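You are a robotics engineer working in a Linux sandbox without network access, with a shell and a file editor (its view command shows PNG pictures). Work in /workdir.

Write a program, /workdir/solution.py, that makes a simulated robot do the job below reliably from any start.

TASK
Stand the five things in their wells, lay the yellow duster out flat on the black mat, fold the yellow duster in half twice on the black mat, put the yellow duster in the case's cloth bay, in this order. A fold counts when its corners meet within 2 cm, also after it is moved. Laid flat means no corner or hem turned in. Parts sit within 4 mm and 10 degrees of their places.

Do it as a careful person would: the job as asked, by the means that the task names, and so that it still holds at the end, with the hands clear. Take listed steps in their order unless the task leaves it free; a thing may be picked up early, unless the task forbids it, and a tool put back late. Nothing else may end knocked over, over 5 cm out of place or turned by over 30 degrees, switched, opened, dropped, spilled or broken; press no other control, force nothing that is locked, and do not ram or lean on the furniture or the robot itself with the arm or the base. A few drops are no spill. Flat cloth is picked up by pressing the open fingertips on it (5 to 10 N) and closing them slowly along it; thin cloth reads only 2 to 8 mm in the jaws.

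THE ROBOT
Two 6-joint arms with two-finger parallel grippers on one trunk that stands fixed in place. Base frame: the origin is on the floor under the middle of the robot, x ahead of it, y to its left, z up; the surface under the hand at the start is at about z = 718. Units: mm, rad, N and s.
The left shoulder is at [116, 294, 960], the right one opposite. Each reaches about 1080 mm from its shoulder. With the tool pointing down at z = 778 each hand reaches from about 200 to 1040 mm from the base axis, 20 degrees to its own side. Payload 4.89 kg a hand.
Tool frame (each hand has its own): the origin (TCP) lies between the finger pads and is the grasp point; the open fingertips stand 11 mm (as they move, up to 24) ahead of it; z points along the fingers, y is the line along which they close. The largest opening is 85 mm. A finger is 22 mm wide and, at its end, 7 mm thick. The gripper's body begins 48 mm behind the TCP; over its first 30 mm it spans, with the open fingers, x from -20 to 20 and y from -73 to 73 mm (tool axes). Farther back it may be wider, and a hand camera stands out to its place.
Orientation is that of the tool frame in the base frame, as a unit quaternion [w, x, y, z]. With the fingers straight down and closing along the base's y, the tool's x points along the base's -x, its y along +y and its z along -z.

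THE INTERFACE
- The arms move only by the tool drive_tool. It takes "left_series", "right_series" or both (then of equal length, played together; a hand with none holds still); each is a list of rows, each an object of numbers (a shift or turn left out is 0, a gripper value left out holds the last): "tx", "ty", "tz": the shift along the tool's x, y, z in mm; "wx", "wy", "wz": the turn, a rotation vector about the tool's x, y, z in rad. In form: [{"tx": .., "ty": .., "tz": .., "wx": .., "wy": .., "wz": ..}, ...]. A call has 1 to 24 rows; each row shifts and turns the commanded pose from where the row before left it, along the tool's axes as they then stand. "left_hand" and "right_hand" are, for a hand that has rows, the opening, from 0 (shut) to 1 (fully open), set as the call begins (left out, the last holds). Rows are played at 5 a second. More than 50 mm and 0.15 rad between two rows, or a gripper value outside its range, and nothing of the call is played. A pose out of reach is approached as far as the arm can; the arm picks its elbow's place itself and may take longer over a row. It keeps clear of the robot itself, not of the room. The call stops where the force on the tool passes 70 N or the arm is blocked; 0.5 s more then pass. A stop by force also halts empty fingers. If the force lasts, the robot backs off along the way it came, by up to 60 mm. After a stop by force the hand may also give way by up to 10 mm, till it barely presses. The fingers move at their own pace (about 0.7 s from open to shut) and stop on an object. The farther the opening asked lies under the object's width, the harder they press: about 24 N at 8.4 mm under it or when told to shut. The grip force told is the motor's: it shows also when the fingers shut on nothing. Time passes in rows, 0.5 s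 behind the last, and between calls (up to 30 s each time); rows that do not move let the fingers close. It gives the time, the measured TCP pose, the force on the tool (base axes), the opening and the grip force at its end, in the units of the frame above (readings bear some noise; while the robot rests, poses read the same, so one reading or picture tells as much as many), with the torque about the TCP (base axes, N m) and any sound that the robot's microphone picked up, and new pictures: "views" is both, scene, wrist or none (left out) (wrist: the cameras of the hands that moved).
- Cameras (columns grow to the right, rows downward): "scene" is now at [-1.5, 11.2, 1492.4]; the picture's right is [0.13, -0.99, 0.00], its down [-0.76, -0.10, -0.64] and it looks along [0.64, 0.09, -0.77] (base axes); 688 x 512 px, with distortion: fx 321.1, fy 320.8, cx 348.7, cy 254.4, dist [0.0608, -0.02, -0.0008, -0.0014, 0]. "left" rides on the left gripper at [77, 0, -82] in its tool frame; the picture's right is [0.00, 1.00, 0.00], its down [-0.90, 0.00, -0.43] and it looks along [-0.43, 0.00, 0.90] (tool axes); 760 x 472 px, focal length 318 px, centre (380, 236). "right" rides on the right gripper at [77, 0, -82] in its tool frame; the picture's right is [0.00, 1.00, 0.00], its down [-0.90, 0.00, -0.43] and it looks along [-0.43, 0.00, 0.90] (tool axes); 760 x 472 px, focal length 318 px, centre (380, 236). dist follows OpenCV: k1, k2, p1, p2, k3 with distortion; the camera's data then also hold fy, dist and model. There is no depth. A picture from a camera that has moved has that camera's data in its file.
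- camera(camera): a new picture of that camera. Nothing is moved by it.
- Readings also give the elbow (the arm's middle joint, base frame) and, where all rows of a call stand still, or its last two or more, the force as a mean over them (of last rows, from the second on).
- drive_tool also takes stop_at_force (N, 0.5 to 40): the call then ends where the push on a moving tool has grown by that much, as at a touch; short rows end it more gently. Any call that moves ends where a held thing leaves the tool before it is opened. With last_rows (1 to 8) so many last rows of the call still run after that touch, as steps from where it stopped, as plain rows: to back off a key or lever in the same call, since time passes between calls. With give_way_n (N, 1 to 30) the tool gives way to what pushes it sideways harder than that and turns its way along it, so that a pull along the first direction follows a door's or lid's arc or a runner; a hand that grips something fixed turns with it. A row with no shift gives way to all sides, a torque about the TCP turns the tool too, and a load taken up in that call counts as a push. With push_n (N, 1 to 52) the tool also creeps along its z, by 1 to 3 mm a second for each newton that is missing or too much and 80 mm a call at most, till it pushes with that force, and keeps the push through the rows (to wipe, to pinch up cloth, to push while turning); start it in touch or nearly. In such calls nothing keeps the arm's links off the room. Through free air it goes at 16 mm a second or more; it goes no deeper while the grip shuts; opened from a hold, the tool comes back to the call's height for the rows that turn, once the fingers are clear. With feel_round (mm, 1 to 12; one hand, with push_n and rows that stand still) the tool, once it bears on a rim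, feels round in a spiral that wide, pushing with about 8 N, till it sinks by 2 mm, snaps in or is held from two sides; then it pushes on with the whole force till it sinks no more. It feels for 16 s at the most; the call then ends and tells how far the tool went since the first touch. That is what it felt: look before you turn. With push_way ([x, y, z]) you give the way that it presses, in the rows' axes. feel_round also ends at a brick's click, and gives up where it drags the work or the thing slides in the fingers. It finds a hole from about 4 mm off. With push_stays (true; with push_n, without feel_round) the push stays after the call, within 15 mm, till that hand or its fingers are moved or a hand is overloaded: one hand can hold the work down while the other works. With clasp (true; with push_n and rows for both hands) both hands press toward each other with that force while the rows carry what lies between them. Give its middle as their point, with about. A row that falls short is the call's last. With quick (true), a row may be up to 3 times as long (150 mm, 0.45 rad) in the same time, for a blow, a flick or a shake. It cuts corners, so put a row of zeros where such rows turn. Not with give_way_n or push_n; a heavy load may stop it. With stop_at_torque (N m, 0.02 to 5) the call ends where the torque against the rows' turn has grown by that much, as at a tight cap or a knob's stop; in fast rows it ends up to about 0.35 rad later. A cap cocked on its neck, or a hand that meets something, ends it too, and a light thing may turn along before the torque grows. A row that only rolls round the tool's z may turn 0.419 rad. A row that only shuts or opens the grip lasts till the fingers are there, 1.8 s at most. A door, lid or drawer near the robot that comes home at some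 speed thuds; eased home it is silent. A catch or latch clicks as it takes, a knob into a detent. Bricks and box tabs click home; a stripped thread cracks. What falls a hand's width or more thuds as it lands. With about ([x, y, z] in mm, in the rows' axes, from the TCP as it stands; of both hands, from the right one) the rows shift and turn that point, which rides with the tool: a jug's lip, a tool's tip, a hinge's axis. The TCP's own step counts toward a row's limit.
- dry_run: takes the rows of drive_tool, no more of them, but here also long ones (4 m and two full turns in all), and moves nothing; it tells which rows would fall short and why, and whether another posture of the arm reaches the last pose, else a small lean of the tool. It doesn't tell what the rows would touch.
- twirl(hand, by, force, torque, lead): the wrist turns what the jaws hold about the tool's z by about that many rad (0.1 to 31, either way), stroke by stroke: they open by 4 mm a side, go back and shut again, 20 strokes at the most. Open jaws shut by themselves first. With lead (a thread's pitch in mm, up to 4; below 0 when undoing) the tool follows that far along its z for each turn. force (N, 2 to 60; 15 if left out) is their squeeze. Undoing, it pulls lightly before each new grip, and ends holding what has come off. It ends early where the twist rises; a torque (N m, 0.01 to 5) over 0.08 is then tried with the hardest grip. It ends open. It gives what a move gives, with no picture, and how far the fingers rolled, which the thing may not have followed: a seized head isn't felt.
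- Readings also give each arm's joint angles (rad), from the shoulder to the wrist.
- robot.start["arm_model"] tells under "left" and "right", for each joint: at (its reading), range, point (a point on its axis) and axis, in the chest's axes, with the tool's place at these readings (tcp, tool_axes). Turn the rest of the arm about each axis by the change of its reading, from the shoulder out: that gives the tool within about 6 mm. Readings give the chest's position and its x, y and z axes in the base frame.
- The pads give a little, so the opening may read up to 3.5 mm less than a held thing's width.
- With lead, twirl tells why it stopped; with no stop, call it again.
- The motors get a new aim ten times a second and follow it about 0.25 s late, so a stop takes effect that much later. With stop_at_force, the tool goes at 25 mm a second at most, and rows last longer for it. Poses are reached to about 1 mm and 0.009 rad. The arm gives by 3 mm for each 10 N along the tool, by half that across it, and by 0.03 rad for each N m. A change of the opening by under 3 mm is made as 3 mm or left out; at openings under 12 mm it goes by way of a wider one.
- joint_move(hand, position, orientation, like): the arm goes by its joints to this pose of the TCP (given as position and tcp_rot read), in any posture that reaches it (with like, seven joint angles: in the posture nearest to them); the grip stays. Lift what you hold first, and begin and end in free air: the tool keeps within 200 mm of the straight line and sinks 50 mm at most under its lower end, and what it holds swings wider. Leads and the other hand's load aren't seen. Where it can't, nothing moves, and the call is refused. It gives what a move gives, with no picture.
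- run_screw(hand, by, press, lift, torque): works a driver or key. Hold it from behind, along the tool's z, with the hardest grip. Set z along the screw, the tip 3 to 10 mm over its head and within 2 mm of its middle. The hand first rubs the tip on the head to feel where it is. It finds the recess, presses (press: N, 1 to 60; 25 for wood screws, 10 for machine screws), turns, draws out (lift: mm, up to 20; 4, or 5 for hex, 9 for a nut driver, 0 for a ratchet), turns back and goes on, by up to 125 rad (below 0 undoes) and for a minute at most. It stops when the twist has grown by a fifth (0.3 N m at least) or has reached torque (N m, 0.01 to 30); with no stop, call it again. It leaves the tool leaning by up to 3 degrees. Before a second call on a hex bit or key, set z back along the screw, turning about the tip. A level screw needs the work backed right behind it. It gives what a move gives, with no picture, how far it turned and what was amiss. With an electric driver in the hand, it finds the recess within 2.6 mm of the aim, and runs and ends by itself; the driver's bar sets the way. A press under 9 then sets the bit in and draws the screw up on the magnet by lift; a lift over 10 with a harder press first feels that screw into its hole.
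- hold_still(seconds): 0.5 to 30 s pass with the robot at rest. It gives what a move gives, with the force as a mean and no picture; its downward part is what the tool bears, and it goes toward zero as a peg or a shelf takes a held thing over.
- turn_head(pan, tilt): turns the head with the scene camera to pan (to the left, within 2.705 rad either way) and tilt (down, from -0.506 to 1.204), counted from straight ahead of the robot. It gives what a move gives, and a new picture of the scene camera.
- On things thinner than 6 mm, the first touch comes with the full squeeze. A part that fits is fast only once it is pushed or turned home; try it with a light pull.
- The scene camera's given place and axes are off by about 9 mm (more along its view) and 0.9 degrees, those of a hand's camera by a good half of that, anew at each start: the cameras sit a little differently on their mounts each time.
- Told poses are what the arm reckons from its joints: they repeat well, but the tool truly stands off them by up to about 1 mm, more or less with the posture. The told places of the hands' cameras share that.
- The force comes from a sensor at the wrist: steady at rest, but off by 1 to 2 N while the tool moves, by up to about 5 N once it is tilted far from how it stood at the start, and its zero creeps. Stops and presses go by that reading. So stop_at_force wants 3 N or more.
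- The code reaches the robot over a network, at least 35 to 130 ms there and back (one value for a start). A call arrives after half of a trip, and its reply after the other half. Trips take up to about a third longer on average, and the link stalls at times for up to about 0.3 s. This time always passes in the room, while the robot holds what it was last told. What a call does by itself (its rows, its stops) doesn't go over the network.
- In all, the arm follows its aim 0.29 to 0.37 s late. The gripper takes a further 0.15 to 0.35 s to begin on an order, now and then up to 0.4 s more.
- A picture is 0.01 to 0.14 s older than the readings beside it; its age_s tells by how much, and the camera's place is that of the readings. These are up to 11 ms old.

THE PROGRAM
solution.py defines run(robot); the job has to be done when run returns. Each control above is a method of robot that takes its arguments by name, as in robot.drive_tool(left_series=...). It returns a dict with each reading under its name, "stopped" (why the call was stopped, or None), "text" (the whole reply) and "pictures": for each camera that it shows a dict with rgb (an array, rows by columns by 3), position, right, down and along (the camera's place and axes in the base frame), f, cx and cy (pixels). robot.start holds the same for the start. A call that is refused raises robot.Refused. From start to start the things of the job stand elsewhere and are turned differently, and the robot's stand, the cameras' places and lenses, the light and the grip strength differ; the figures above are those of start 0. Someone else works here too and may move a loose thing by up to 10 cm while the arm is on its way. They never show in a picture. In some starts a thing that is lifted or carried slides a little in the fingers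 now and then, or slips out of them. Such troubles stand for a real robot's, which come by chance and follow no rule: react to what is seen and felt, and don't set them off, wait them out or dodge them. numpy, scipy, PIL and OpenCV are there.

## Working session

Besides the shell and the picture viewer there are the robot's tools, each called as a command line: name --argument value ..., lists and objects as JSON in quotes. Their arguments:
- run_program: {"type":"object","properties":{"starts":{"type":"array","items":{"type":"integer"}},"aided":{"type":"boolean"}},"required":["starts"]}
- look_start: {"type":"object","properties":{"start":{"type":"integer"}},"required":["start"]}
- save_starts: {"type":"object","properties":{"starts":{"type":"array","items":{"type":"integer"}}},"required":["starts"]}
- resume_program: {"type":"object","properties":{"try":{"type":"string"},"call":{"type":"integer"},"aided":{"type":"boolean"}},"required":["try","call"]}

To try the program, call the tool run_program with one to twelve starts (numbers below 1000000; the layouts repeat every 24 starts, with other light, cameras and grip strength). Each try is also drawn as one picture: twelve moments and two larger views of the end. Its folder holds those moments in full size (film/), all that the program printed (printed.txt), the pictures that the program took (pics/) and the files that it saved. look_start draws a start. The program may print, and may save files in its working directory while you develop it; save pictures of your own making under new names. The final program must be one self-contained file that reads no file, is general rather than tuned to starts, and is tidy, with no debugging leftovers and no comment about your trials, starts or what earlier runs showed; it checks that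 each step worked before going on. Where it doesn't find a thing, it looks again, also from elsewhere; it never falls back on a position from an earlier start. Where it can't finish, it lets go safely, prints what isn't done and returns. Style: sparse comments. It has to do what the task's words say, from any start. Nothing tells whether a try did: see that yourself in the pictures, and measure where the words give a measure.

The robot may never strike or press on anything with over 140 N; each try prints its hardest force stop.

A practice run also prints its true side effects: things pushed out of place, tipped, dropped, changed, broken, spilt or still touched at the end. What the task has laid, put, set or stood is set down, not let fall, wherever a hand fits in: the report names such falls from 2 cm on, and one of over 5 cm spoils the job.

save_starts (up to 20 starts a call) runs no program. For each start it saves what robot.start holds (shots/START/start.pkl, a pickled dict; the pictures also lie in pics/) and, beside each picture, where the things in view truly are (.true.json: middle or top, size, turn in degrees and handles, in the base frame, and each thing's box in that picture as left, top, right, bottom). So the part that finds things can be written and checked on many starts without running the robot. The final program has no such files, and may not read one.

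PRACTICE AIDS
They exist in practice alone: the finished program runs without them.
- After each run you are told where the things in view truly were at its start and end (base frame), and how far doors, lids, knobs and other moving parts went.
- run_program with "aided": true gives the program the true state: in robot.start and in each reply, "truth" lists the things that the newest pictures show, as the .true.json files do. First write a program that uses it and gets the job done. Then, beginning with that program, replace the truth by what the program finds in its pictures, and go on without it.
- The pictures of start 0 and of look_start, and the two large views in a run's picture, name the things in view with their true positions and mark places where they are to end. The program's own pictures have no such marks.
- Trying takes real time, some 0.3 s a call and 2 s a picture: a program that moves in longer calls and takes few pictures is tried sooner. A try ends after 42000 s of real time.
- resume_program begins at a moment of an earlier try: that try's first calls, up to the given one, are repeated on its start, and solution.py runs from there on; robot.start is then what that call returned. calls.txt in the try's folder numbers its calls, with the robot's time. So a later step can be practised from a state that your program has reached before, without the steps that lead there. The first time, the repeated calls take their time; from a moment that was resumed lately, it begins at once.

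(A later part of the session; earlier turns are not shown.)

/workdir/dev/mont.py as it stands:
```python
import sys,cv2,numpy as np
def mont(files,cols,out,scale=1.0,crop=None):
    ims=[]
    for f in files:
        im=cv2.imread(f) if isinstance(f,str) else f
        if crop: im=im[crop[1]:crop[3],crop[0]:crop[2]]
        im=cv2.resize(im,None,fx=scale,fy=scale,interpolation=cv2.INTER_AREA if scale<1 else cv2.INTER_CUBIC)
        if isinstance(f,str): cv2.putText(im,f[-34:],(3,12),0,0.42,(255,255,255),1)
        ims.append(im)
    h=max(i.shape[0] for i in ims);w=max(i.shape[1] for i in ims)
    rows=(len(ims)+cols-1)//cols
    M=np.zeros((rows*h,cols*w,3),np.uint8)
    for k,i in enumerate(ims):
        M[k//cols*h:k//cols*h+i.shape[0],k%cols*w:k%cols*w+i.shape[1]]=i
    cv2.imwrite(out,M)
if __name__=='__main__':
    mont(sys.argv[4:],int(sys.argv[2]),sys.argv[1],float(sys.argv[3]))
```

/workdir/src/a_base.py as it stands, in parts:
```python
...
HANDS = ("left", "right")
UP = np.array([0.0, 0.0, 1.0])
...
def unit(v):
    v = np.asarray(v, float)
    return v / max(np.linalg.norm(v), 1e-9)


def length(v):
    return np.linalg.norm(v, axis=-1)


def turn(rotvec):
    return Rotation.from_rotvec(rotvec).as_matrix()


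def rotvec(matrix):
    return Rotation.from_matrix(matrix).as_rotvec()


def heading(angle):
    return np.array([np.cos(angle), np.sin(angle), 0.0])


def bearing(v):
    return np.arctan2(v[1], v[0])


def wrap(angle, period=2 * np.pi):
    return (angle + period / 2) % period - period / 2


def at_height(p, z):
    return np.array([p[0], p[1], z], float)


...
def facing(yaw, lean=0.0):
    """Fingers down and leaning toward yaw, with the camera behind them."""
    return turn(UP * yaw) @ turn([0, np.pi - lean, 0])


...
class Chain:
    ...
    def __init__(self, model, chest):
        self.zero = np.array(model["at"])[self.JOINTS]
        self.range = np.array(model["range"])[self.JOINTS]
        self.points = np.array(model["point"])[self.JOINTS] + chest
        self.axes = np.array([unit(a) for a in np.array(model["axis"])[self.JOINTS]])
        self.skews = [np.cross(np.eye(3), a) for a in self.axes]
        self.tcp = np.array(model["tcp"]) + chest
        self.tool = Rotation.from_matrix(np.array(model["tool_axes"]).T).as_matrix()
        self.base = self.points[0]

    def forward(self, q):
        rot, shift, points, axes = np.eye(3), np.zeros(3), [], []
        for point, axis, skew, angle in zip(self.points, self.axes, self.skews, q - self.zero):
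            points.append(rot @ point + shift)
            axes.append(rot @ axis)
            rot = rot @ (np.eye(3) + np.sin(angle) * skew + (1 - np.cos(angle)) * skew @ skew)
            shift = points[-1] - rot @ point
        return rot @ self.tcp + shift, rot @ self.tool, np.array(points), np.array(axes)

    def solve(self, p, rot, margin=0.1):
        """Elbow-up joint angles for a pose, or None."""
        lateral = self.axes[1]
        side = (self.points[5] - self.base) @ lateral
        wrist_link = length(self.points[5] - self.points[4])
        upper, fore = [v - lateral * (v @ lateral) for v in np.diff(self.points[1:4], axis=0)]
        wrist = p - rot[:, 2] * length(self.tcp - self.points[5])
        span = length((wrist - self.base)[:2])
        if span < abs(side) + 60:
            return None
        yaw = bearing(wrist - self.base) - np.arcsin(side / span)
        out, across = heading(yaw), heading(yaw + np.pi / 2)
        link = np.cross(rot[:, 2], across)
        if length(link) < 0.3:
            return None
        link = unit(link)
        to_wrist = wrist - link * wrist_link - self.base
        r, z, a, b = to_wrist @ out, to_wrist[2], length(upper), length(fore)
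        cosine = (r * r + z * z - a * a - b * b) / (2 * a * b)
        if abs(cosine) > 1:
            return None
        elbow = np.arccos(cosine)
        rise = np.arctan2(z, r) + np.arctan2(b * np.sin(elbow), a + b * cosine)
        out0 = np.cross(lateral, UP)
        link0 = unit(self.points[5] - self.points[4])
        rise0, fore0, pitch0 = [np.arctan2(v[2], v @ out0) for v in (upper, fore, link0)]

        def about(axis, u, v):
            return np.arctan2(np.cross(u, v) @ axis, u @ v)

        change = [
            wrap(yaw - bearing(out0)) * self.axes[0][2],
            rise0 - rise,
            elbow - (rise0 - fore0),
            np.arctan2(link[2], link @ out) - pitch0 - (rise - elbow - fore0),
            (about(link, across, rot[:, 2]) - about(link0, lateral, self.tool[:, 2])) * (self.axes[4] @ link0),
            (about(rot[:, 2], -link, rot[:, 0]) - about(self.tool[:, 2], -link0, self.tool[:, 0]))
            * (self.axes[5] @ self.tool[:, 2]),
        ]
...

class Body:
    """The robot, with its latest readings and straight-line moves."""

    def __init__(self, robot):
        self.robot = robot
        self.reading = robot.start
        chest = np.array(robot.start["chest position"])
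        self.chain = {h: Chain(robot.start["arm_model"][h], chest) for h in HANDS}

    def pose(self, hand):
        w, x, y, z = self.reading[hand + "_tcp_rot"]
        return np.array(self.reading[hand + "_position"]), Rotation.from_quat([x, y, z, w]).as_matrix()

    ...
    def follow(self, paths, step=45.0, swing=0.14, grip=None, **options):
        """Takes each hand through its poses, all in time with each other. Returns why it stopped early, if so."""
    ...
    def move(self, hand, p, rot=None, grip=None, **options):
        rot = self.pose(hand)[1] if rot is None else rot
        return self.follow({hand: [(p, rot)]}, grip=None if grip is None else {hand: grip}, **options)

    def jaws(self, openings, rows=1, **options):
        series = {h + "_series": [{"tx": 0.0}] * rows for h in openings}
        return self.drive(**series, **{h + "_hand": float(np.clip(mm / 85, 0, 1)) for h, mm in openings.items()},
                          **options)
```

run_program --starts '[0]' --aided true

```text
start 0: the program ran to its end; ended at 34 s after 28 calls; force stops 0; side effects: none; picture: runs/004_start0/film.png
truly, at the start (base frame, mm): brass slide middle [732.0, 296.0, 760.0], turned -53.0 degrees; fret paste tin middle [839.0, 545.0, 750.0], turned -25.0 degrees; pocket tuner middle [684.0, 355.0, 753.0], turned -10.0 degrees; gloss cleaner bottle middle [836.0, 437.0, 772.0], turned -57.0 degrees; string oil bottle middle [755.0, 453.0, 764.0], turned 154.0 degrees; yellow duster middle [658.0, 19.0, 735.0], its own corners [[586.0, -24.0, 719.0], [665.0, 39.0, 719.0], [799.0, 54.0, 719.0], [643.0, -82.0, 719.0]], 31% lying open; case's cloth bay top [895.0, 266.0, 735.0], turned -131.0 degrees
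truly, at the end (base frame, mm): brass slide middle [732.0, 296.0, 760.0], turned -53.0 degrees; fret paste tin middle [839.0, 545.0, 750.0], turned -25.0 degrees; pocket tuner middle [684.0, 355.0, 753.0], turned -10.0 degrees; gloss cleaner bottle middle [836.0, 437.0, 772.0], turned -57.0 degrees; string oil bottle middle [755.0, 453.0, 764.0], turned 154.0 degrees; yellow duster middle [606.0, -23.0, 727.0], its own corners [[604.0, 53.0, 719.0], [775.0, -31.0, 719.0], [701.0, -54.0, 729.0], [424.0, -16.0, 736.0]], 43% lying open; black mat top [631.0, 11.0, 718.0], turned 49.0 degrees; case's cloth bay top [895.0, 266.0, 735.0], turned -131.0 degrees; coiled lead middle [923.0, -248.0, 1278.0], turned -131.0 degrees; care case job board middle [897.0, 357.0, 724.0], turned -131.0 degrees
    [[586.0, -24.0, 719.0], [665.0, 39.0, 719.0], [799.0, 54.0, 719.0], [643.0, -82.0, 719.0]] 0.31
above 5.2 4 [650.1, -72.6, 787.8] [0.5, 0.2, 0.2] 40.6 0.1 None
    [[586.0, -24.0, 719.0], [665.0, 39.0, 719.0], [799.0, 54.0, 719.0], [643.0, -82.0, 719.0]] 0.31
touch 8.1 8 [649.9, -71.8, 742.3] [0.4, -0.1, 1.0] 40.6 0.0 stopped in row 2 (right hand): the force on the tool changed by as much as was asked; the commanded pose now lies on the row's line, as far along as the tool got
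    [[586.0, -24.0, 719.0], [665.0, 39.0, 719.0], [799.0, 54.0, 719.0], [643.0, -81.0, 719.0]] 0.31
shut 11.1 18 [650.1, -71.6, 743.6] [0.0, -0.5, 7.8] 2.3 24.1 None
    [[586.0, -24.0, 719.0], [665.0, 35.0, 719.0], [799.0, 54.0, 719.0], [650.0, -72.0, 718.0]] 0.31
    [[586.0, -24.0, 719.0], [665.0, 35.0, 719.0], [799.0, 54.0, 719.0], [650.0, -72.0, 718.0]] 0.31
lift 13.0 25 [649.2, -72.4, 834.1] [0.0, 0.2, 0.0] 2.3 23.5 None
    [[586.0, -24.0, 719.0], [664.0, 31.0, 719.0], [800.0, 53.0, 719.0], [648.0, -72.0, 809.0]] 0.3
    [[586.0, -24.0, 719.0], [664.0, 31.0, 719.0], [800.0, 53.0, 719.0], [648.0, -72.0, 809.0]] 0.3
lift 15.3 34 [649.5, -71.8, 1018.7] [0.0, 0.4, -0.2] 2.3 24.3 None
    [[517.0, 14.0, 755.0], [675.0, -12.0, 719.0], [697.0, -187.0, 741.0], [649.0, -72.0, 993.0]] 0.17
lift 17.3 40 [649.5, -71.9, 1187.8] [-0.1, 0.4, -0.3] 2.3 23.9 None
    [[641.0, 15.0, 897.0], [636.0, -73.0, 753.0], [621.0, -128.0, 891.0], [649.0, -72.0, 1163.0]] 0.13
    [[652.0, 7.0, 896.0], [637.0, -73.0, 753.0], [619.0, -126.0, 892.0], [649.0, -72.0, 1163.0]] 0.13
lift 20.6 51 [649.8, -72.0, 1187.8] [0.3, 0.1, -0.6] 2.3 23.6 None
    [[568.0, -101.0, 897.0], [648.0, -75.0, 754.0], [695.0, -89.0, 886.0], [651.0, -71.0, 1163.0]] 0.13
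    [[566.0, -105.0, 897.0], [647.0, -74.0, 754.0], [697.0, -89.0, 886.0], [651.0, -71.0, 1163.0]] 0.14
lift 22.9 59 [730.7, -18.6, 1187.1] [0.0, 0.3, -0.1] 2.3 23.4 None
lay 28.5 77 [430.2, 1.0, 758.3] [0.3, 0.1, 0.0] 2.3 23.7 None
    [[604.0, 53.0, 719.0], [775.0, -31.0, 719.0], [701.0, -54.0, 730.0], [430.0, 1.0, 733.0]] 0.43
    [[604.0, 53.0, 719.0], [775.0, -31.0, 719.0], [701.0, -54.0, 730.0], [430.0, 1.0, 733.0]] 0.43
    [[604.0, 53.0, 719.0], [775.0, -31.0, 719.0], [701.0, -54.0, 729.0], [424.0, -16.0, 736.0]] 0.43
```

save_starts --starts '[44,68,92,116,43,67,35,59,47,71,1000,1001,1002,1003,1004,1005,1006,1007,1008,1009]'

```text
shots/44: start.pkl, pics/000_scene.true.json, pics/000_right.true.json, pics/000_left.true.json
shots/68: start.pkl, pics/000_scene.true.json, pics/000_right.true.json, pics/000_left.true.json
shots/92: start.pkl, pics/000_scene.true.json, pics/000_right.true.json, pics/000_left.true.json
shots/116: start.pkl, pics/000_scene.true.json, pics/000_right.true.json, pics/000_left.true.json
shots/43: start.pkl, pics/000_scene.true.json, pics/000_right.true.json, pics/000_left.true.json
shots/67: start.pkl, pics/000_scene.true.json, pics/000_right.true.json, pics/000_left.true.json
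shots/35: start.pkl, pics/000_scene.true.json, pics/000_right.true.json, pics/000_left.true.json
shots/59: start.pkl, pics/000_scene.true.json, pics/000_right.true.json, pics/000_left.true.json
shots/47: start.pkl, pics/000_scene.true.json, pics/000_right.true.json, pics/000_left.true.json
shots/71: start.pkl, pics/000_scene.true.json, pics/000_right.true.json, pics/000_left.true.json
shots/1000: start.pkl, pics/000_scene.true.json, pics/000_right.true.json, pics/000_left.true.json
shots/1001: start.pkl, pics/000_scene.true.json, pics/000_right.true.json, pics/000_left.true.json
shots/1002: start.pkl, pics/000_scene.true.json, pics/000_right.true.json, pics/000_left.true.json
shots/1003: start.pkl, pics/000_scene.true.json, pics/000_right.true.json, pics/000_left.true.json
shots/1004: start.pkl, pics/000_scene.true.json, pics/000_right.true.json, pics/000_left.true.json
shots/1005: start.pkl, pics/000_scene.true.json, pics/000_right.true.json, pics/000_left.true.json
shots/1006: start.pkl, pics/000_scene.true.json, pics/000_right.true.json, pics/000_left.true.json
shots/1007: start.pkl, pics/000_scene.true.json, pics/000_right.true.json, pics/000_left.true.json
shots/1008: start.pkl, pics/000_scene.true.json, pics/000_right.true.json, pics/000_left.true.json
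shots/1009: start.pkl, pics/000_scene.true.json, pics/000_right.true.json, pics/000_left.true.json
```

```bash
cd /workdir && python3 dev/mont.py dev/m1.png 4 0.62 $(ls runs/004_start0/pics/*.png | tail -14 | grep -v xx); python3 - <<'E'
import json
for i in [44, 68, 92, 116, 43, 67, 35, 59, 47, 71]+list(range(1000,1010)):
    T={t['name']:t for t in json.load(open(f'/workdir/shots/{i}/pics/000_scene.true.json'))['things']}
    b=T.get("case's cloth bay");print(i,i%24,b and (b['top'],b['yaw']),end='; ')
E
```

```text
44 20 ([848.0, 103.0, 729.0], -133.0); 68 20 ([848.0, 103.0, 737.0], -133.0); 92 20 ([916.0, 176.0, 739.0], -133.0); 116 20 ([848.0, 103.0, 729.0], -133.0); 43 19 ([879.0, 7.0, 732.0], -141.0); 67 19 ([879.0, 7.0, 738.0], -141.0); 35 11 ([865.0, 61.0, 732.0], -138.0); 59 11 ([865.0, 62.0, 732.0], -138.0); 47 23 ([971.0, 257.0, 745.0], -129.0); 71 23 ([847.0, 421.0, 730.0], -129.0); 1000 16 ([942.0, 189.0, 741.0], -132.0); 1001 17 ([903.0, 281.0, 729.0], -129.0); 1002 18 ([883.0, 356.0, 739.0], -135.0); 1003 19 ([846.0, 366.0, 745.0], -141.0); 1004 20 ([848.0, 103.0, 728.0], -133.0); 1005 21 ([864.0, 343.0, 737.0], -130.0); 1006 22 ([876.0, 363.0, 744.0], -135.0); 1007 23 ([847.0, 421.0, 730.0], -129.0); 1008 0 ([895.0, 266.0, 739.0], -131.0); 1009 1 ([845.0, 327.0, 746.0], -141.0); 
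```

View /workdir/dev/m1.png

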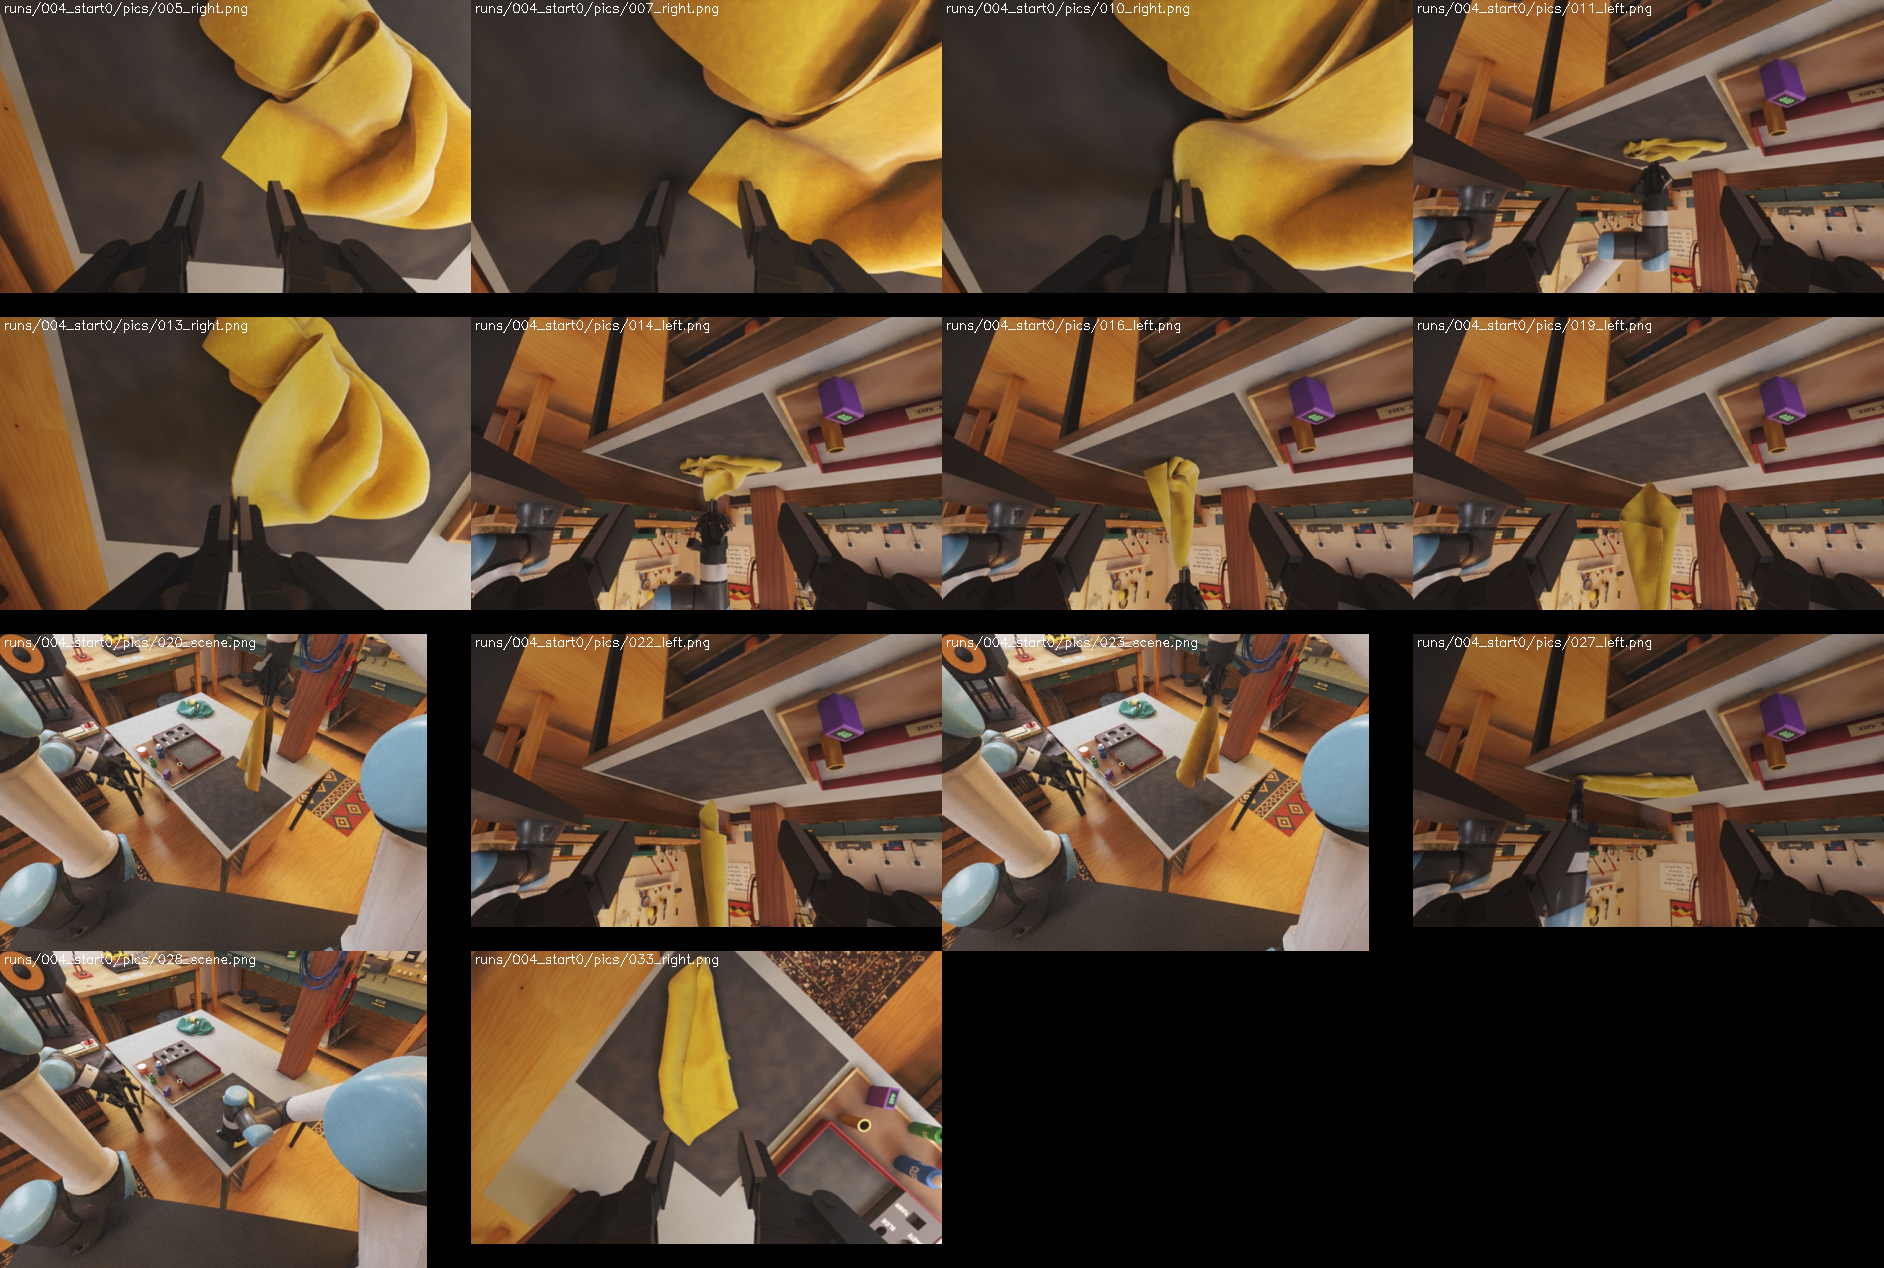

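```bash
cd /workdir && python3 - <<'E'
s=open('src/a_base.py').read()
a=s.index("    def solve(self");b=s.index("class Body")
new='''    def solve(self, p, rot, margin=0.1):
        """Elbow-up joint angles for a pose, or None."""
        angles = self.posture(p, rot)
        if angles is None:
            return None
        q = self.zero + (angles - self.zero_posture) * self.signs
        q[5] = wrap(q[5])
        return q if np.all((q > self.range[:, 0] + margin) & (q < self.range[:, 1] - margin)) else None

    def posture(self, p, rot):
        wrist = p - rot[:, 2] * self.hand - self.base
        span = length(wrist[:2])
        if span < abs(self.side) + 60:
            return None
        yaw = bearing(wrist) - np.arcsin(self.side / span)
        local = np.array([heading(yaw), heading(yaw + np.pi / 2), UP])
        wrist, (x, _, z) = local @ wrist, (local @ rot).T
        if abs(z[1]) > 0.95:
            return None
        link = unit([-z[2], 0, z[0]])
        out, _, high = wrist - link * self.link
        cosine = (out ** 2 + high ** 2 - self.upper ** 2 - self.fore ** 2) / (2 * self.upper * self.fore)
        if abs(cosine) > 1:
            return None
        elbow = np.arccos(cosine)
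        rise = np.arctan2(high, out) + np.arctan2(self.fore * np.sin(elbow), self.upper + self.fore * cosine)
        roll = np.arctan2(-link @ (local @ rot[:, 1]), -link @ x)
        return np.array([yaw, -rise, elbow, np.arctan2(link[2], link[0]) - rise + elbow, np.arcsin(z[1]), roll])


'''
s=s[:a]+new+s[b:]
s=s.replace('''        self.base = self.points[0]
''','''        self.base = self.points[0]
        lateral, out = self.axes[1], np.cross(self.axes[1], UP)
        wrist = self.points[4] + self.axes[4] * ((self.points[5] - self.points[4]) @ self.axes[4])
        self.upper, self.fore = [length(np.cross(v, lateral)) for v in np.diff(self.points[1:4], axis=0)]
        self.link, self.hand = length(wrist - self.points[4]), length(self.tcp - wrist)
        self.side = (wrist - self.base) @ lateral
        self.signs = np.sign([self.axes[0][2], 1, 1, 1, self.axes[4] @ out, self.axes[5][2]])
        self.zero_posture = self.posture(self.tcp, self.tool)
''')
open('src/a_base.py','w').write(s)
import pickle,numpy as np
exec(s)
class R: start=pickle.load(open('/workdir/shots/0/start.pkl','rb'))
b=Body(R)
rng=np.random.default_rng(0)
for h in HANDS:
    c=b.chain[h];print(c.upper,c.fore,c.link,c.hand,c.side);e=[]
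    for i in range(200):
        p=np.array([rng.uniform(400,1000),rng.uniform(-500,500),rng.uniform(750,1100)]);rot=facing(rng.uniform(-3,3),rng.uniform(-.5,1))
        q=c.solve(p,rot)
        if q is not None:
            f=c.forward(q);e.append([length(f[0]-p),length(rotvec(f[1].T@rot))])
    print(len(e),np.max(e,0))
print(b.chain['left'].solve(np.array([800,420,880.]),facing(np.radians(-41),np.radians(20))))
print(b.chain['right'].solve(np.array([700,0,1000.]),facing(0,np.radians(-25))))
c=b.chain['left']
for z in (745,790,850,1000,1100,1180):
    print(z,[max([r for r in range(400,1200,2) if c.solve(np.array([60+r,420,z]),facing(0.13,np.radians(l)),0.1) is not None]) for l in (0,10,20,30,40,50,60,70,90)])
E
cat > src/x_common.py <<'E'

import pickle,time
class X:
    def __init__(s,robot):
        s.robot=robot;s.b=Body(robot);s.T0=time.time();s.T={}
    def say(s,tag):
        r=s.b.reading
        print(tag,r['time_s'],round(time.time()-s.T0),*[(r[h+'_position'],r[h+'_force'],r[h+'_width']) for h in HANDS],(r['stopped'] or '')[:90])
    def look(s,c):
        r=s.robot.camera(camera=c)
        for t in r['truth']: s.T[t['name']]=t
        d=[t for t in r['truth'] if t['name']=='yellow duster']
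        if d: print('   ',d[0]['own_corners'],d[0]['lies_open'],d[0]['top_z'],{k:v for k,v in d[0].items() if k not in('own_corners','lies_open','top_z','name','centre','corners','box')});return np.array(d[0]['own_corners'])
    def frame(s):
        m=s.T["case's cloth bay"];a=np.radians(m['yaw']);s.ex=heading(a);s.ey=heading(a+np.pi/2);s.z=m['top'][2]-17
        s.bay=at_height(m['top'],s.z);s.mat=s.bay+365*s.ex-32*s.ey
    def M(s,x,y,z=0): return s.mat+x*s.ex+y*s.ey+z*UP
    def pinch(s,h,p,R,w=40,n=6):
        b=s.b
        b.move(h,at_height(p,s.z+70),R,grip=w)
        b.move(h,at_height(p,s.z+34),R)
        b.move(h,at_height(p,s.z+10),R,stop_at_force=4)
        b.jaws({h:0},rows=6,push_n=n);s.say('pinch '+h)
        b.move(h,at_height(p,s.z+32),R)
E
cat > src/x_exp2.py <<'E'
def run(robot):
    x=X(robot);b=x.b
    C=x.look('scene');x.frame();z=x.z
    inward=unit([0.55,0.8,0]);p=C[3]+inward*12
    R=facing(bearing(inward)-np.pi/2)
    x.pinch('right',p,R)
    b.move('right',at_height(p,z+470),R,step=40)
    robot.hold_still(seconds=1)
    C=x.look('scene')
    out=unit(at_height(C[0]-C[3],0))
    RL=facing(bearing(-out),1.3)
    b.move('left',C[0]+out*120+UP*30,RL,grip=50);x.look('left')
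    C=x.look('scene')
    b.move('left',C[0]+out*4+UP*10,RL);x.look('left')
    b.jaws({'left':0},rows=4);x.say('air');x.look('left')
    # hang over the table's right edge and drag toward the case
    Rl=facing(bearing(x.ex)+0.0,0);Rl=facing(bearing(x.ey),0);Rr=facing(bearing(-x.ey),0)
    Rr=facing(bearing(-x.ex),0)
    b.follow({'left':[(x.M(120,-110,350),Rl)],'right':[(x.M(120,110,350),Rr)]},step=30);x.say('both');x.look('scene')
    for w in (125,132,139,143):
        b.follow({'left':[(x.M(120,-w,350),Rl)],'right':[(x.M(120,w,350),Rr)]},step=10,stop_at_force=5);x.say('w%d'%w)
    x.look('scene');w=136
    P=[(230,330),(200,300),(-140,32)]
    b.follow({'left':[(x.M(u,-w,h),Rl) for u,h in P],'right':[(x.M(u,w,h),Rr) for u,h in P]},step=20);x.say('laid');x.look('scene');x.look('left');x.look('right')
    b.jaws({'left':30,'right':30},rows=3)
    b.follow({h:[(b.pose(h)[0]+UP*100,b.pose(h)[1])] for h in HANDS});x.look('left');x.look('right')
    b.move('left',np.array([560,450,1000.]),facing(0))
    b.move('right',x.M(0,0,280)+[110,0,0],facing(0,-0.3));x.look('right')
E
cat src/a_base.py src/x_common.py src/x_exp2.py > solution.py
```

```text
425.03599094774034 391.96453798343657 99.99165725322712 242.0100001407292 -133.99239609548786
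114 [7.15284940e-02 3.21523901e-05]
425.02917902824896 392.0694942153674 99.96453733530453 242.1002371535328 133.95256622971095
115 [1.43927538e-01 1.00167769e-04]
[-0.2781046   0.61160788  1.55526526  2.36291788  1.28002038 -0.96505599]
[0.35698101 1.04969751 0.29524101 0.93314051 1.4224944  0.32600601]
745 [924, 964, 1000, 1028, 1050, 1060, 1062, 1052, 998]
790 [920, 962, 1000, 1030, 1054, 1066, 1070, 1064, 1018]
850 [914, 956, 996, 1028, 1054, 1072, 1078, 1074, 1038]
1000 [874, 922, 966, 1006, 1038, 1064, 1078, 1084, 1062]
1100 [830, 880, 930, 974, 1012, 1042, 1064, 1074, 1064]
1180 [782, 836, 888, 938, 980, 1016, 1042, 1056, 1056]
```

run_program --starts '[0]' --aided true

```text
start 0: the program ran to its end; ended at 46 s after 35 calls; force stops 0; side effects: none; picture: runs/006_start0/film.png
truly, at the start (base frame, mm): brass slide middle [732.0, 296.0, 760.0], turned -53.0 degrees; fret paste tin middle [839.0, 545.0, 750.0], turned -25.0 degrees; pocket tuner middle [684.0, 355.0, 753.0], turned -10.0 degrees; gloss cleaner bottle middle [836.0, 437.0, 772.0], turned -57.0 degrees; string oil bottle middle [755.0, 453.0, 764.0], turned 154.0 degrees; yellow duster middle [658.0, 19.0, 735.0], its own corners [[586.0, -24.0, 719.0], [665.0, 39.0, 719.0], [799.0, 54.0, 719.0], [643.0, -82.0, 719.0]], 31% lying open; case's cloth bay top [895.0, 266.0, 735.0], turned -131.0 degrees
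truly, at the end (base frame, mm): brass slide middle [732.0, 296.0, 760.0], turned -53.0 degrees; fret paste tin middle [839.0, 545.0, 750.0], turned -25.0 degrees; pocket tuner middle [684.0, 355.0, 753.0], turned -10.0 degrees; gloss cleaner bottle middle [836.0, 437.0, 772.0], turned -57.0 degrees; string oil bottle middle [755.0, 453.0, 764.0], turned 154.0 degrees; yellow duster middle [660.0, 10.0, 722.0], its own corners [[626.0, 223.0, 720.0], [447.0, -41.0, 720.0], [733.0, -178.0, 719.0], [832.0, 17.0, 734.0]], 84% lying open; black mat top [631.0, 11.0, 718.0], turned 49.0 degrees; case's cloth bay top [895.0, 266.0, 735.0], turned -131.0 degrees; coiled lead middle [923.0, -248.0, 1278.0], turned -131.0 degrees; care case job board middle [897.0, 357.0, 724.0], turned -131.0 degrees
    [[586.0, -24.0, 719.0], [665.0, 39.0, 719.0], [799.0, 54.0, 719.0], [643.0, -82.0, 719.0]] 0.31 774.0 {}
pinch right 7.4 13 ([584.0, 507.3, 1033.2], [0.3, -0.1, -0.2], 85.0) ([650.6, -71.6, 743.4], [-1.0, -0.1, 7.1], 2.3) 
    [[625.0, 7.0, 895.0], [664.0, -62.0, 754.0], [633.0, -137.0, 891.0], [649.0, -73.0, 1163.0]] 0.13 1175.0 {}
    [[635.0, 10.0, 896.0], [659.0, -75.0, 753.0], [629.0, -129.0, 891.0], [649.0, -73.0, 1163.0]] 0.13 1175.0 {}
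    [[634.0, 10.0, 896.0], [659.0, -75.0, 753.0], [629.0, -128.0, 891.0], [649.0, -73.0, 1163.0]] 0.13 1175.0 {}
    [[630.0, 13.0, 896.0], [660.0, -72.0, 753.0], [630.0, -128.0, 890.0], [649.0, -73.0, 1163.0]] 0.14 1175.0 {}
air 22.3 59 ([632.7, 13.5, 905.2], [-4.0, 2.4, -1.5], 1.6) ([649.6, -73.8, 1188.1], [-0.1, 0.2, -0.6], 2.3) 
    [[636.0, 3.0, 894.0], [657.0, -82.0, 754.0], [636.0, -129.0, 890.0], [649.0, -73.0, 1163.0]] 0.13 1175.0 {}
both 25.4 74 ([468.8, -6.2, 1067.8], [0.1, -0.6, -0.3], 1.6) ([636.1, -150.7, 1067.4], [0.0, 0.5, -0.4], 2.3) 
    [[464.0, -1.0, 1054.0], [454.0, -21.0, 742.0], [722.0, -136.0, 770.0], [637.0, -151.0, 1042.0]] 0.17 1055.0 {}
w125 26.8 82 ([458.9, 3.0, 1067.6], [0.2, -1.2, -0.5], 1.6) ([647.4, -160.9, 1068.0], [-0.2, 0.5, 0.0], 2.3) 
w132 27.8 87 ([452.6, 7.9, 1067.6], [0.2, -0.8, -0.1], 1.6) ([652.4, -165.6, 1068.3], [0.0, 0.4, -0.6], 2.3) 
w139 28.9 93 ([448.2, 12.0, 1068.4], [0.5, -0.6, -0.5], 1.6) ([657.1, -170.2, 1068.0], [-0.4, -0.1, -0.5], 2.3) 
w143 29.9 98 ([444.6, 14.4, 1068.1], [2.3, -2.5, 0.0], 1.6) ([660.1, -172.5, 1068.1], [-2.3, 1.7, -0.3], 2.3) 
    [[439.0, 19.0, 1054.0], [455.0, 3.0, 739.0], [720.0, -162.0, 766.0], [661.0, -172.0, 1043.0]] 0.11 1055.0 {}
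laid 37.7 140 ([619.6, 208.1, 749.5], [-0.1, -0.4, -0.2], 1.6) ([825.9, 26.7, 748.4], [0.2, -0.3, 0.0], 2.3) 
    [[614.0, 213.0, 736.0], [447.0, -41.0, 720.0], [733.0, -178.0, 719.0], [826.0, 27.0, 723.0]] 0.81 748.0 {}
    [[614.0, 213.0, 736.0], [447.0, -41.0, 720.0], [733.0, -178.0, 719.0], [826.0, 26.0, 723.0]] 0.81 748.0 {}
    [[614.0, 213.0, 736.0], [447.0, -41.0, 720.0], [733.0, -178.0, 719.0], [826.0, 26.0, 723.0]] 0.81 748.0 {}
    [[626.0, 223.0, 720.0], [447.0, -41.0, 720.0], [733.0, -178.0, 719.0], [832.0, 17.0, 734.0]] 0.84 748.0 {}
    [[626.0, 223.0, 720.0], [447.0, -41.0, 720.0], [733.0, -178.0, 719.0], [832.0, 17.0, 734.0]] 0.84 748.0 {}
    [[626.0, 223.0, 720.0], [447.0, -41.0, 720.0], [733.0, -178.0, 719.0], [832.0, 17.0, 734.0]] 0.84 748.0 {}
```

```bash
cd /workdir && ls runs/006_start0/pics/*.png | xargs -n1 basename | tr '\n' ' '; python3 dev/mont.py dev/m1.png 3 0.75 $(ls runs/006_start0/pics/*.png | grep -v 000_ | grep -v scene)  $(ls runs/006_start0/pics/*scene.png | tail -2 | head -1)
```

```text
000_left.png 000_right.png 000_scene.png 001_scene.png 011_scene.png 013_left.png 014_scene.png 016_left.png 019_left.png 021_scene.png 026_scene.png 030_scene.png 031_left.png 032_right.png 035_left.png 036_right.png 040_right.png 
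```

View /workdir/dev/m1.png

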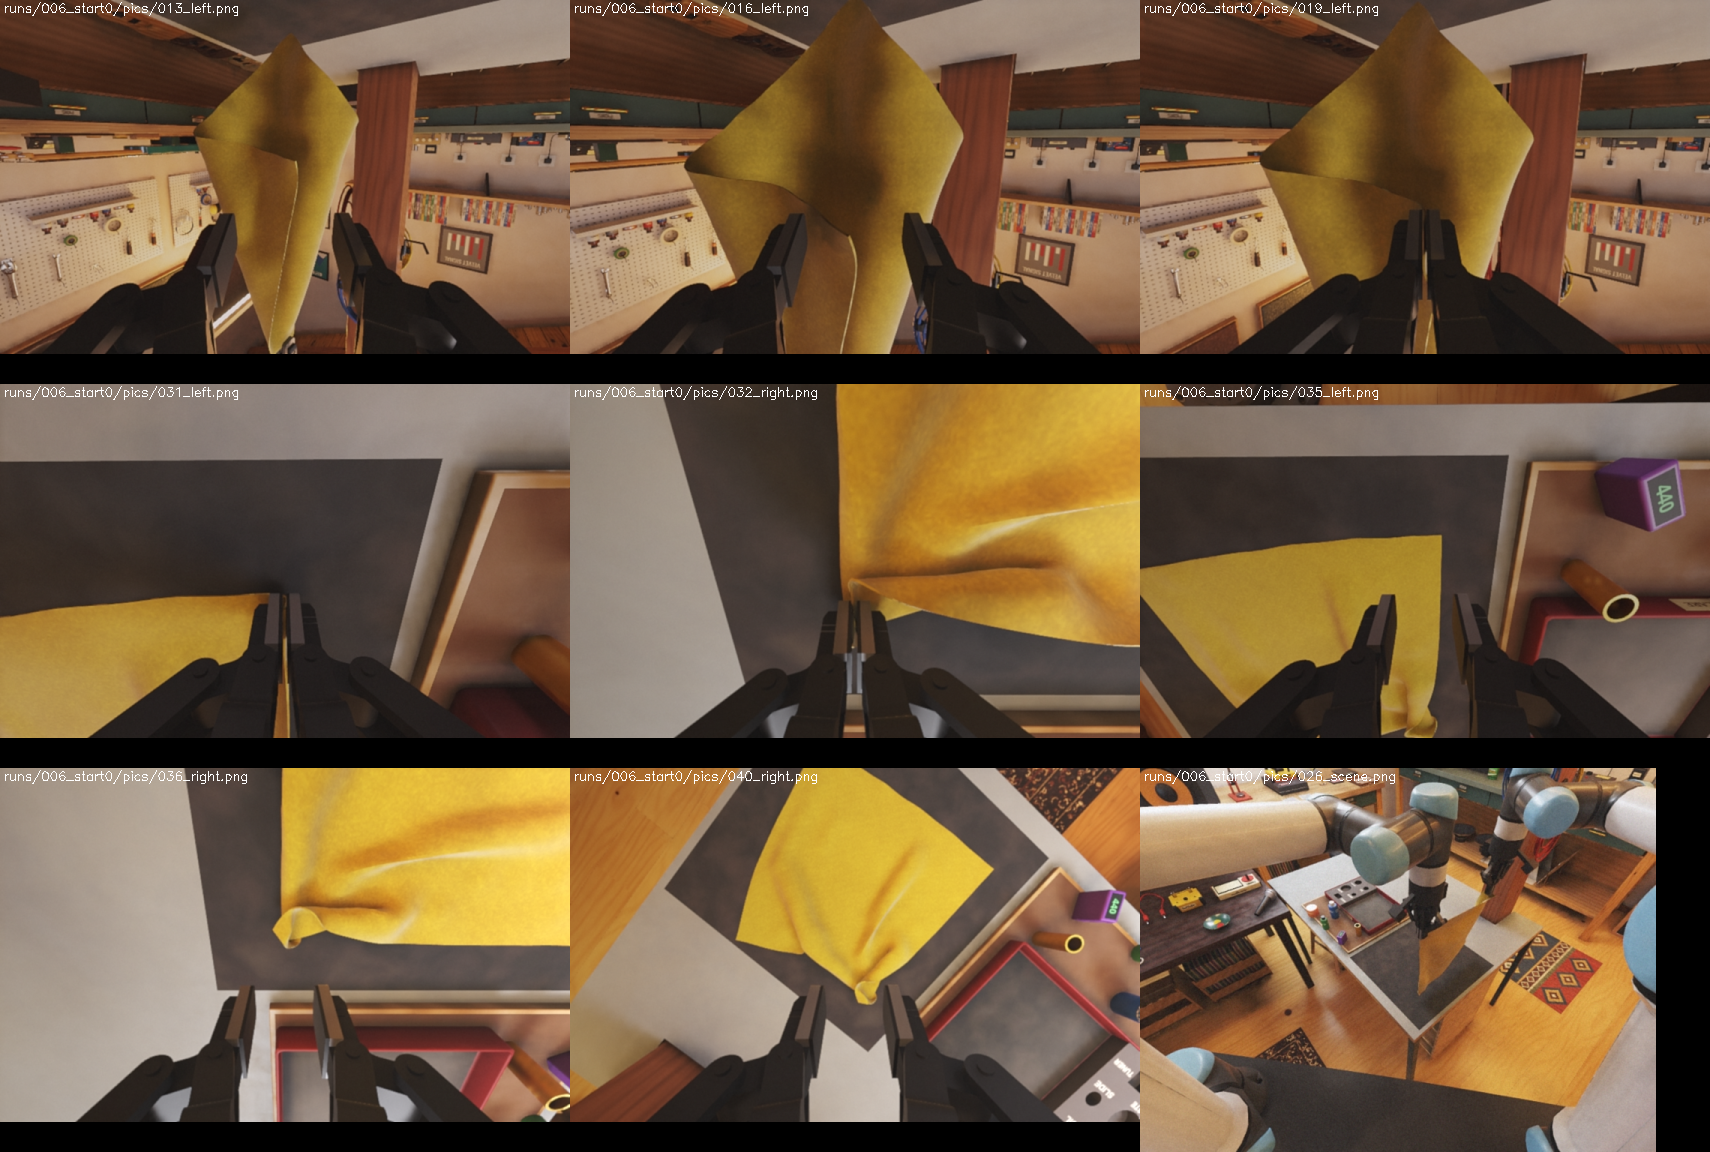

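```bash
cd /workdir
cat > src/b_view.py <<'E'


# ---------------------------------------------------------------- pictures

class View:
    """One picture. mount is the camera's small shift and turn from its told place."""

    def __init__(self, picture, camera, mount=np.zeros(6)):
        self.camera = camera
        self.rgb = np.asarray(picture["rgb"])
        self.told_place = np.array(picture["position"], float)
        self.told_axes = np.column_stack([picture["right"], picture["down"], picture["along"]])
        self.focal = np.array([picture["f"], picture.get("fy", picture["f"])])
        self.centre = np.array([picture["cx"], picture["cy"]]) - 0.5
        self.dist = picture.get("dist")
        self.smooth = cv2.GaussianBlur(self.rgb.astype(np.float32), (0, 0), 0.8)
        self.grey = self.smooth.mean(axis=2)
        self.remount(mount)

    def remount(self, mount):
        self.place = self.told_place + self.told_axes @ mount[:3]
        self.axes = self.told_axes @ turn(mount[3:])

    def project(self, points):
        local = (np.asarray(points) - self.place) @ self.axes
        flat = local[..., :2] / np.maximum(local[..., 2:], 1e-3)
        if self.dist is not None:
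            k1, k2, p1, p2, k3 = self.dist
            x, y = np.clip(flat[..., 0], -9, 9), np.clip(flat[..., 1], -9, 9)
            r2 = np.minimum(x * x + y * y, 2.0)
            gain = 1 + r2 * (k1 + r2 * (k2 + r2 * k3))
            flat = np.stack([x * gain + 2 * p1 * x * y + p2 * (r2 + 2 * x * x),
                             y * gain + 2 * p2 * x * y + p1 * (r2 + 2 * y * y)], axis=-1)
        return flat * self.focal + self.centre

    def rays(self, pixels):
        flat = (np.asarray(pixels, float) - self.centre) / self.focal
        return np.concatenate([flat, np.ones_like(flat[..., :1])], axis=-1) @ self.axes.T

    def on_level(self, pixels, z):
        rays = self.rays(pixels)
        return self.place + rays * (z - self.place[2]) / np.minimum(rays[..., 2:], -1e-3)

    def sample(self, image, points):
        """Values of an image of this view at points of the room; 0 outside the picture."""
        pixels = np.clip(self.project(points), -9, 9999).astype(np.float32)
        grid = pixels.reshape(-1, pixels.shape[-2], 2)
        values = cv2.remap(np.asarray(image, np.float32), grid, None, cv2.INTER_LINEAR)
        return values.reshape(pixels.shape[:-1] + image.shape[2:])


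class Frame:
    """A level frame on the table."""

    def __init__(self, origin, yaw):
        self.origin, self.yaw = np.asarray(origin, float), yaw
        self.axes = turn(UP * yaw)

    def to_room(self, local):
        return self.origin + np.asarray(local, float) @ self.axes.T

    def to_local(self, points):
        return (np.asarray(points) - self.origin) @ self.axes

    def grid(self, xs, ys, z=0.0):
        x, y = np.meshgrid(xs, ys)
        return self.to_room(np.stack([x, y, np.full(x.shape, z)], axis=-1))
E
cat > dev/t1.py <<'E'
exec(open('/workdir/src/a_base.py').read()+open('/workdir/src/b_view.py').read())
import pickle
from mont import mont
log=pickle.load(open('/workdir/runs/003_start0/log.pkl','rb'))
V=[View(r['pictures']['left'],'left') for r in log if 'left' in r['pictures']]
F=Frame([895,266,718],np.radians(-131))
ims=[]
for v in V[1:6]:
    im=v.sample(v.rgb,F.grid(np.arange(-270,-100,.5),np.arange(125,-125,-.5),41)).astype(np.uint8)[...,::-1].copy()
    for x in range(-260,-100,20): cv2.putText(im,str(-x),(int((x+270)*2)-10,10),0,.3,(0,255,0));cv2.line(im,(int((x+270)*2),12),(int((x+270)*2),20),(0,255,0))
    for y in range(-100,101,20): cv2.putText(im,'-%d'%abs(y),(0,int((125-y)*2)+3),0,.3,(0,255,0))
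    ims.append(im)
mont(ims,5,'/workdir/dev/m1.png')
for i in range(6):
    s=pickle.load(open(f'/workdir/shots/{i}/start.pkl','rb'))
    class R: start=s
    b=Body(R)
    for h in HANDS:
        v=View(s['pictures'][h],h);p,r=b.pose(h);print(((v.place-p)@r).round(1),(r.T@v.axes)[:,2].round(3),v.focal,v.centre,v.rgb.shape,end=' | ')
    print()
E
cd dev && python3 t1.py
```

```text
[ 77.7   0.7 -81.2] [-0.43  -0.001  0.903] [317.9 317.9] [379.5 235.5] (472, 760, 3) | [ 77.2   0.4 -82.2] [-0.43  -0.002  0.903] [317.9 317.9] [379.5 235.5] (472, 760, 3) | 
[ 77.3   0.5 -81. ] [-0.43   0.002  0.903] [317.9 317.9] [379.5 235.5] (472, 760, 3) | [ 76.8  -0.1 -82. ] [-0.429  0.002  0.903] [317.9 317.9] [379.5 235.5] (472, 760, 3) | 
[ 77.4   0.5 -81. ] [-0.43  -0.001  0.902] [317.9 317.9] [379.5 235.5] (472, 760, 3) | [ 76.9  -0.  -81.9] [-0.431 -0.002  0.902] [317.9 317.9] [379.5 235.5] (472, 760, 3) | 
[ 77.1   0.7 -81.1] [-0.429  0.001  0.903] [317.9 317.9] [379.5 235.5] (472, 760, 3) | [ 77.3   0.1 -81.9] [-0.43   0.001  0.903] [317.9 317.9] [379.5 235.5] (472, 760, 3) | 
[ 77.6   0.5 -81. ] [-0.43  -0.001  0.903] [317.9 317.9] [379.5 235.5] (472, 760, 3) | [ 77.3   0.2 -81.8] [-0.431 -0.001  0.902] [317.9 317.9] [379.5 235.5] (472, 760, 3) | 
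[ 77.3   0.5 -81.3] [-0.432  0.     0.902] [317.9 317.9] [379.5 235.5] (472, 760, 3) | [ 77.1  -0.1 -81.7] [-0.432 -0.     0.902] [317.9 317.9] [379.5 235.5] (472, 760, 3) | 
```

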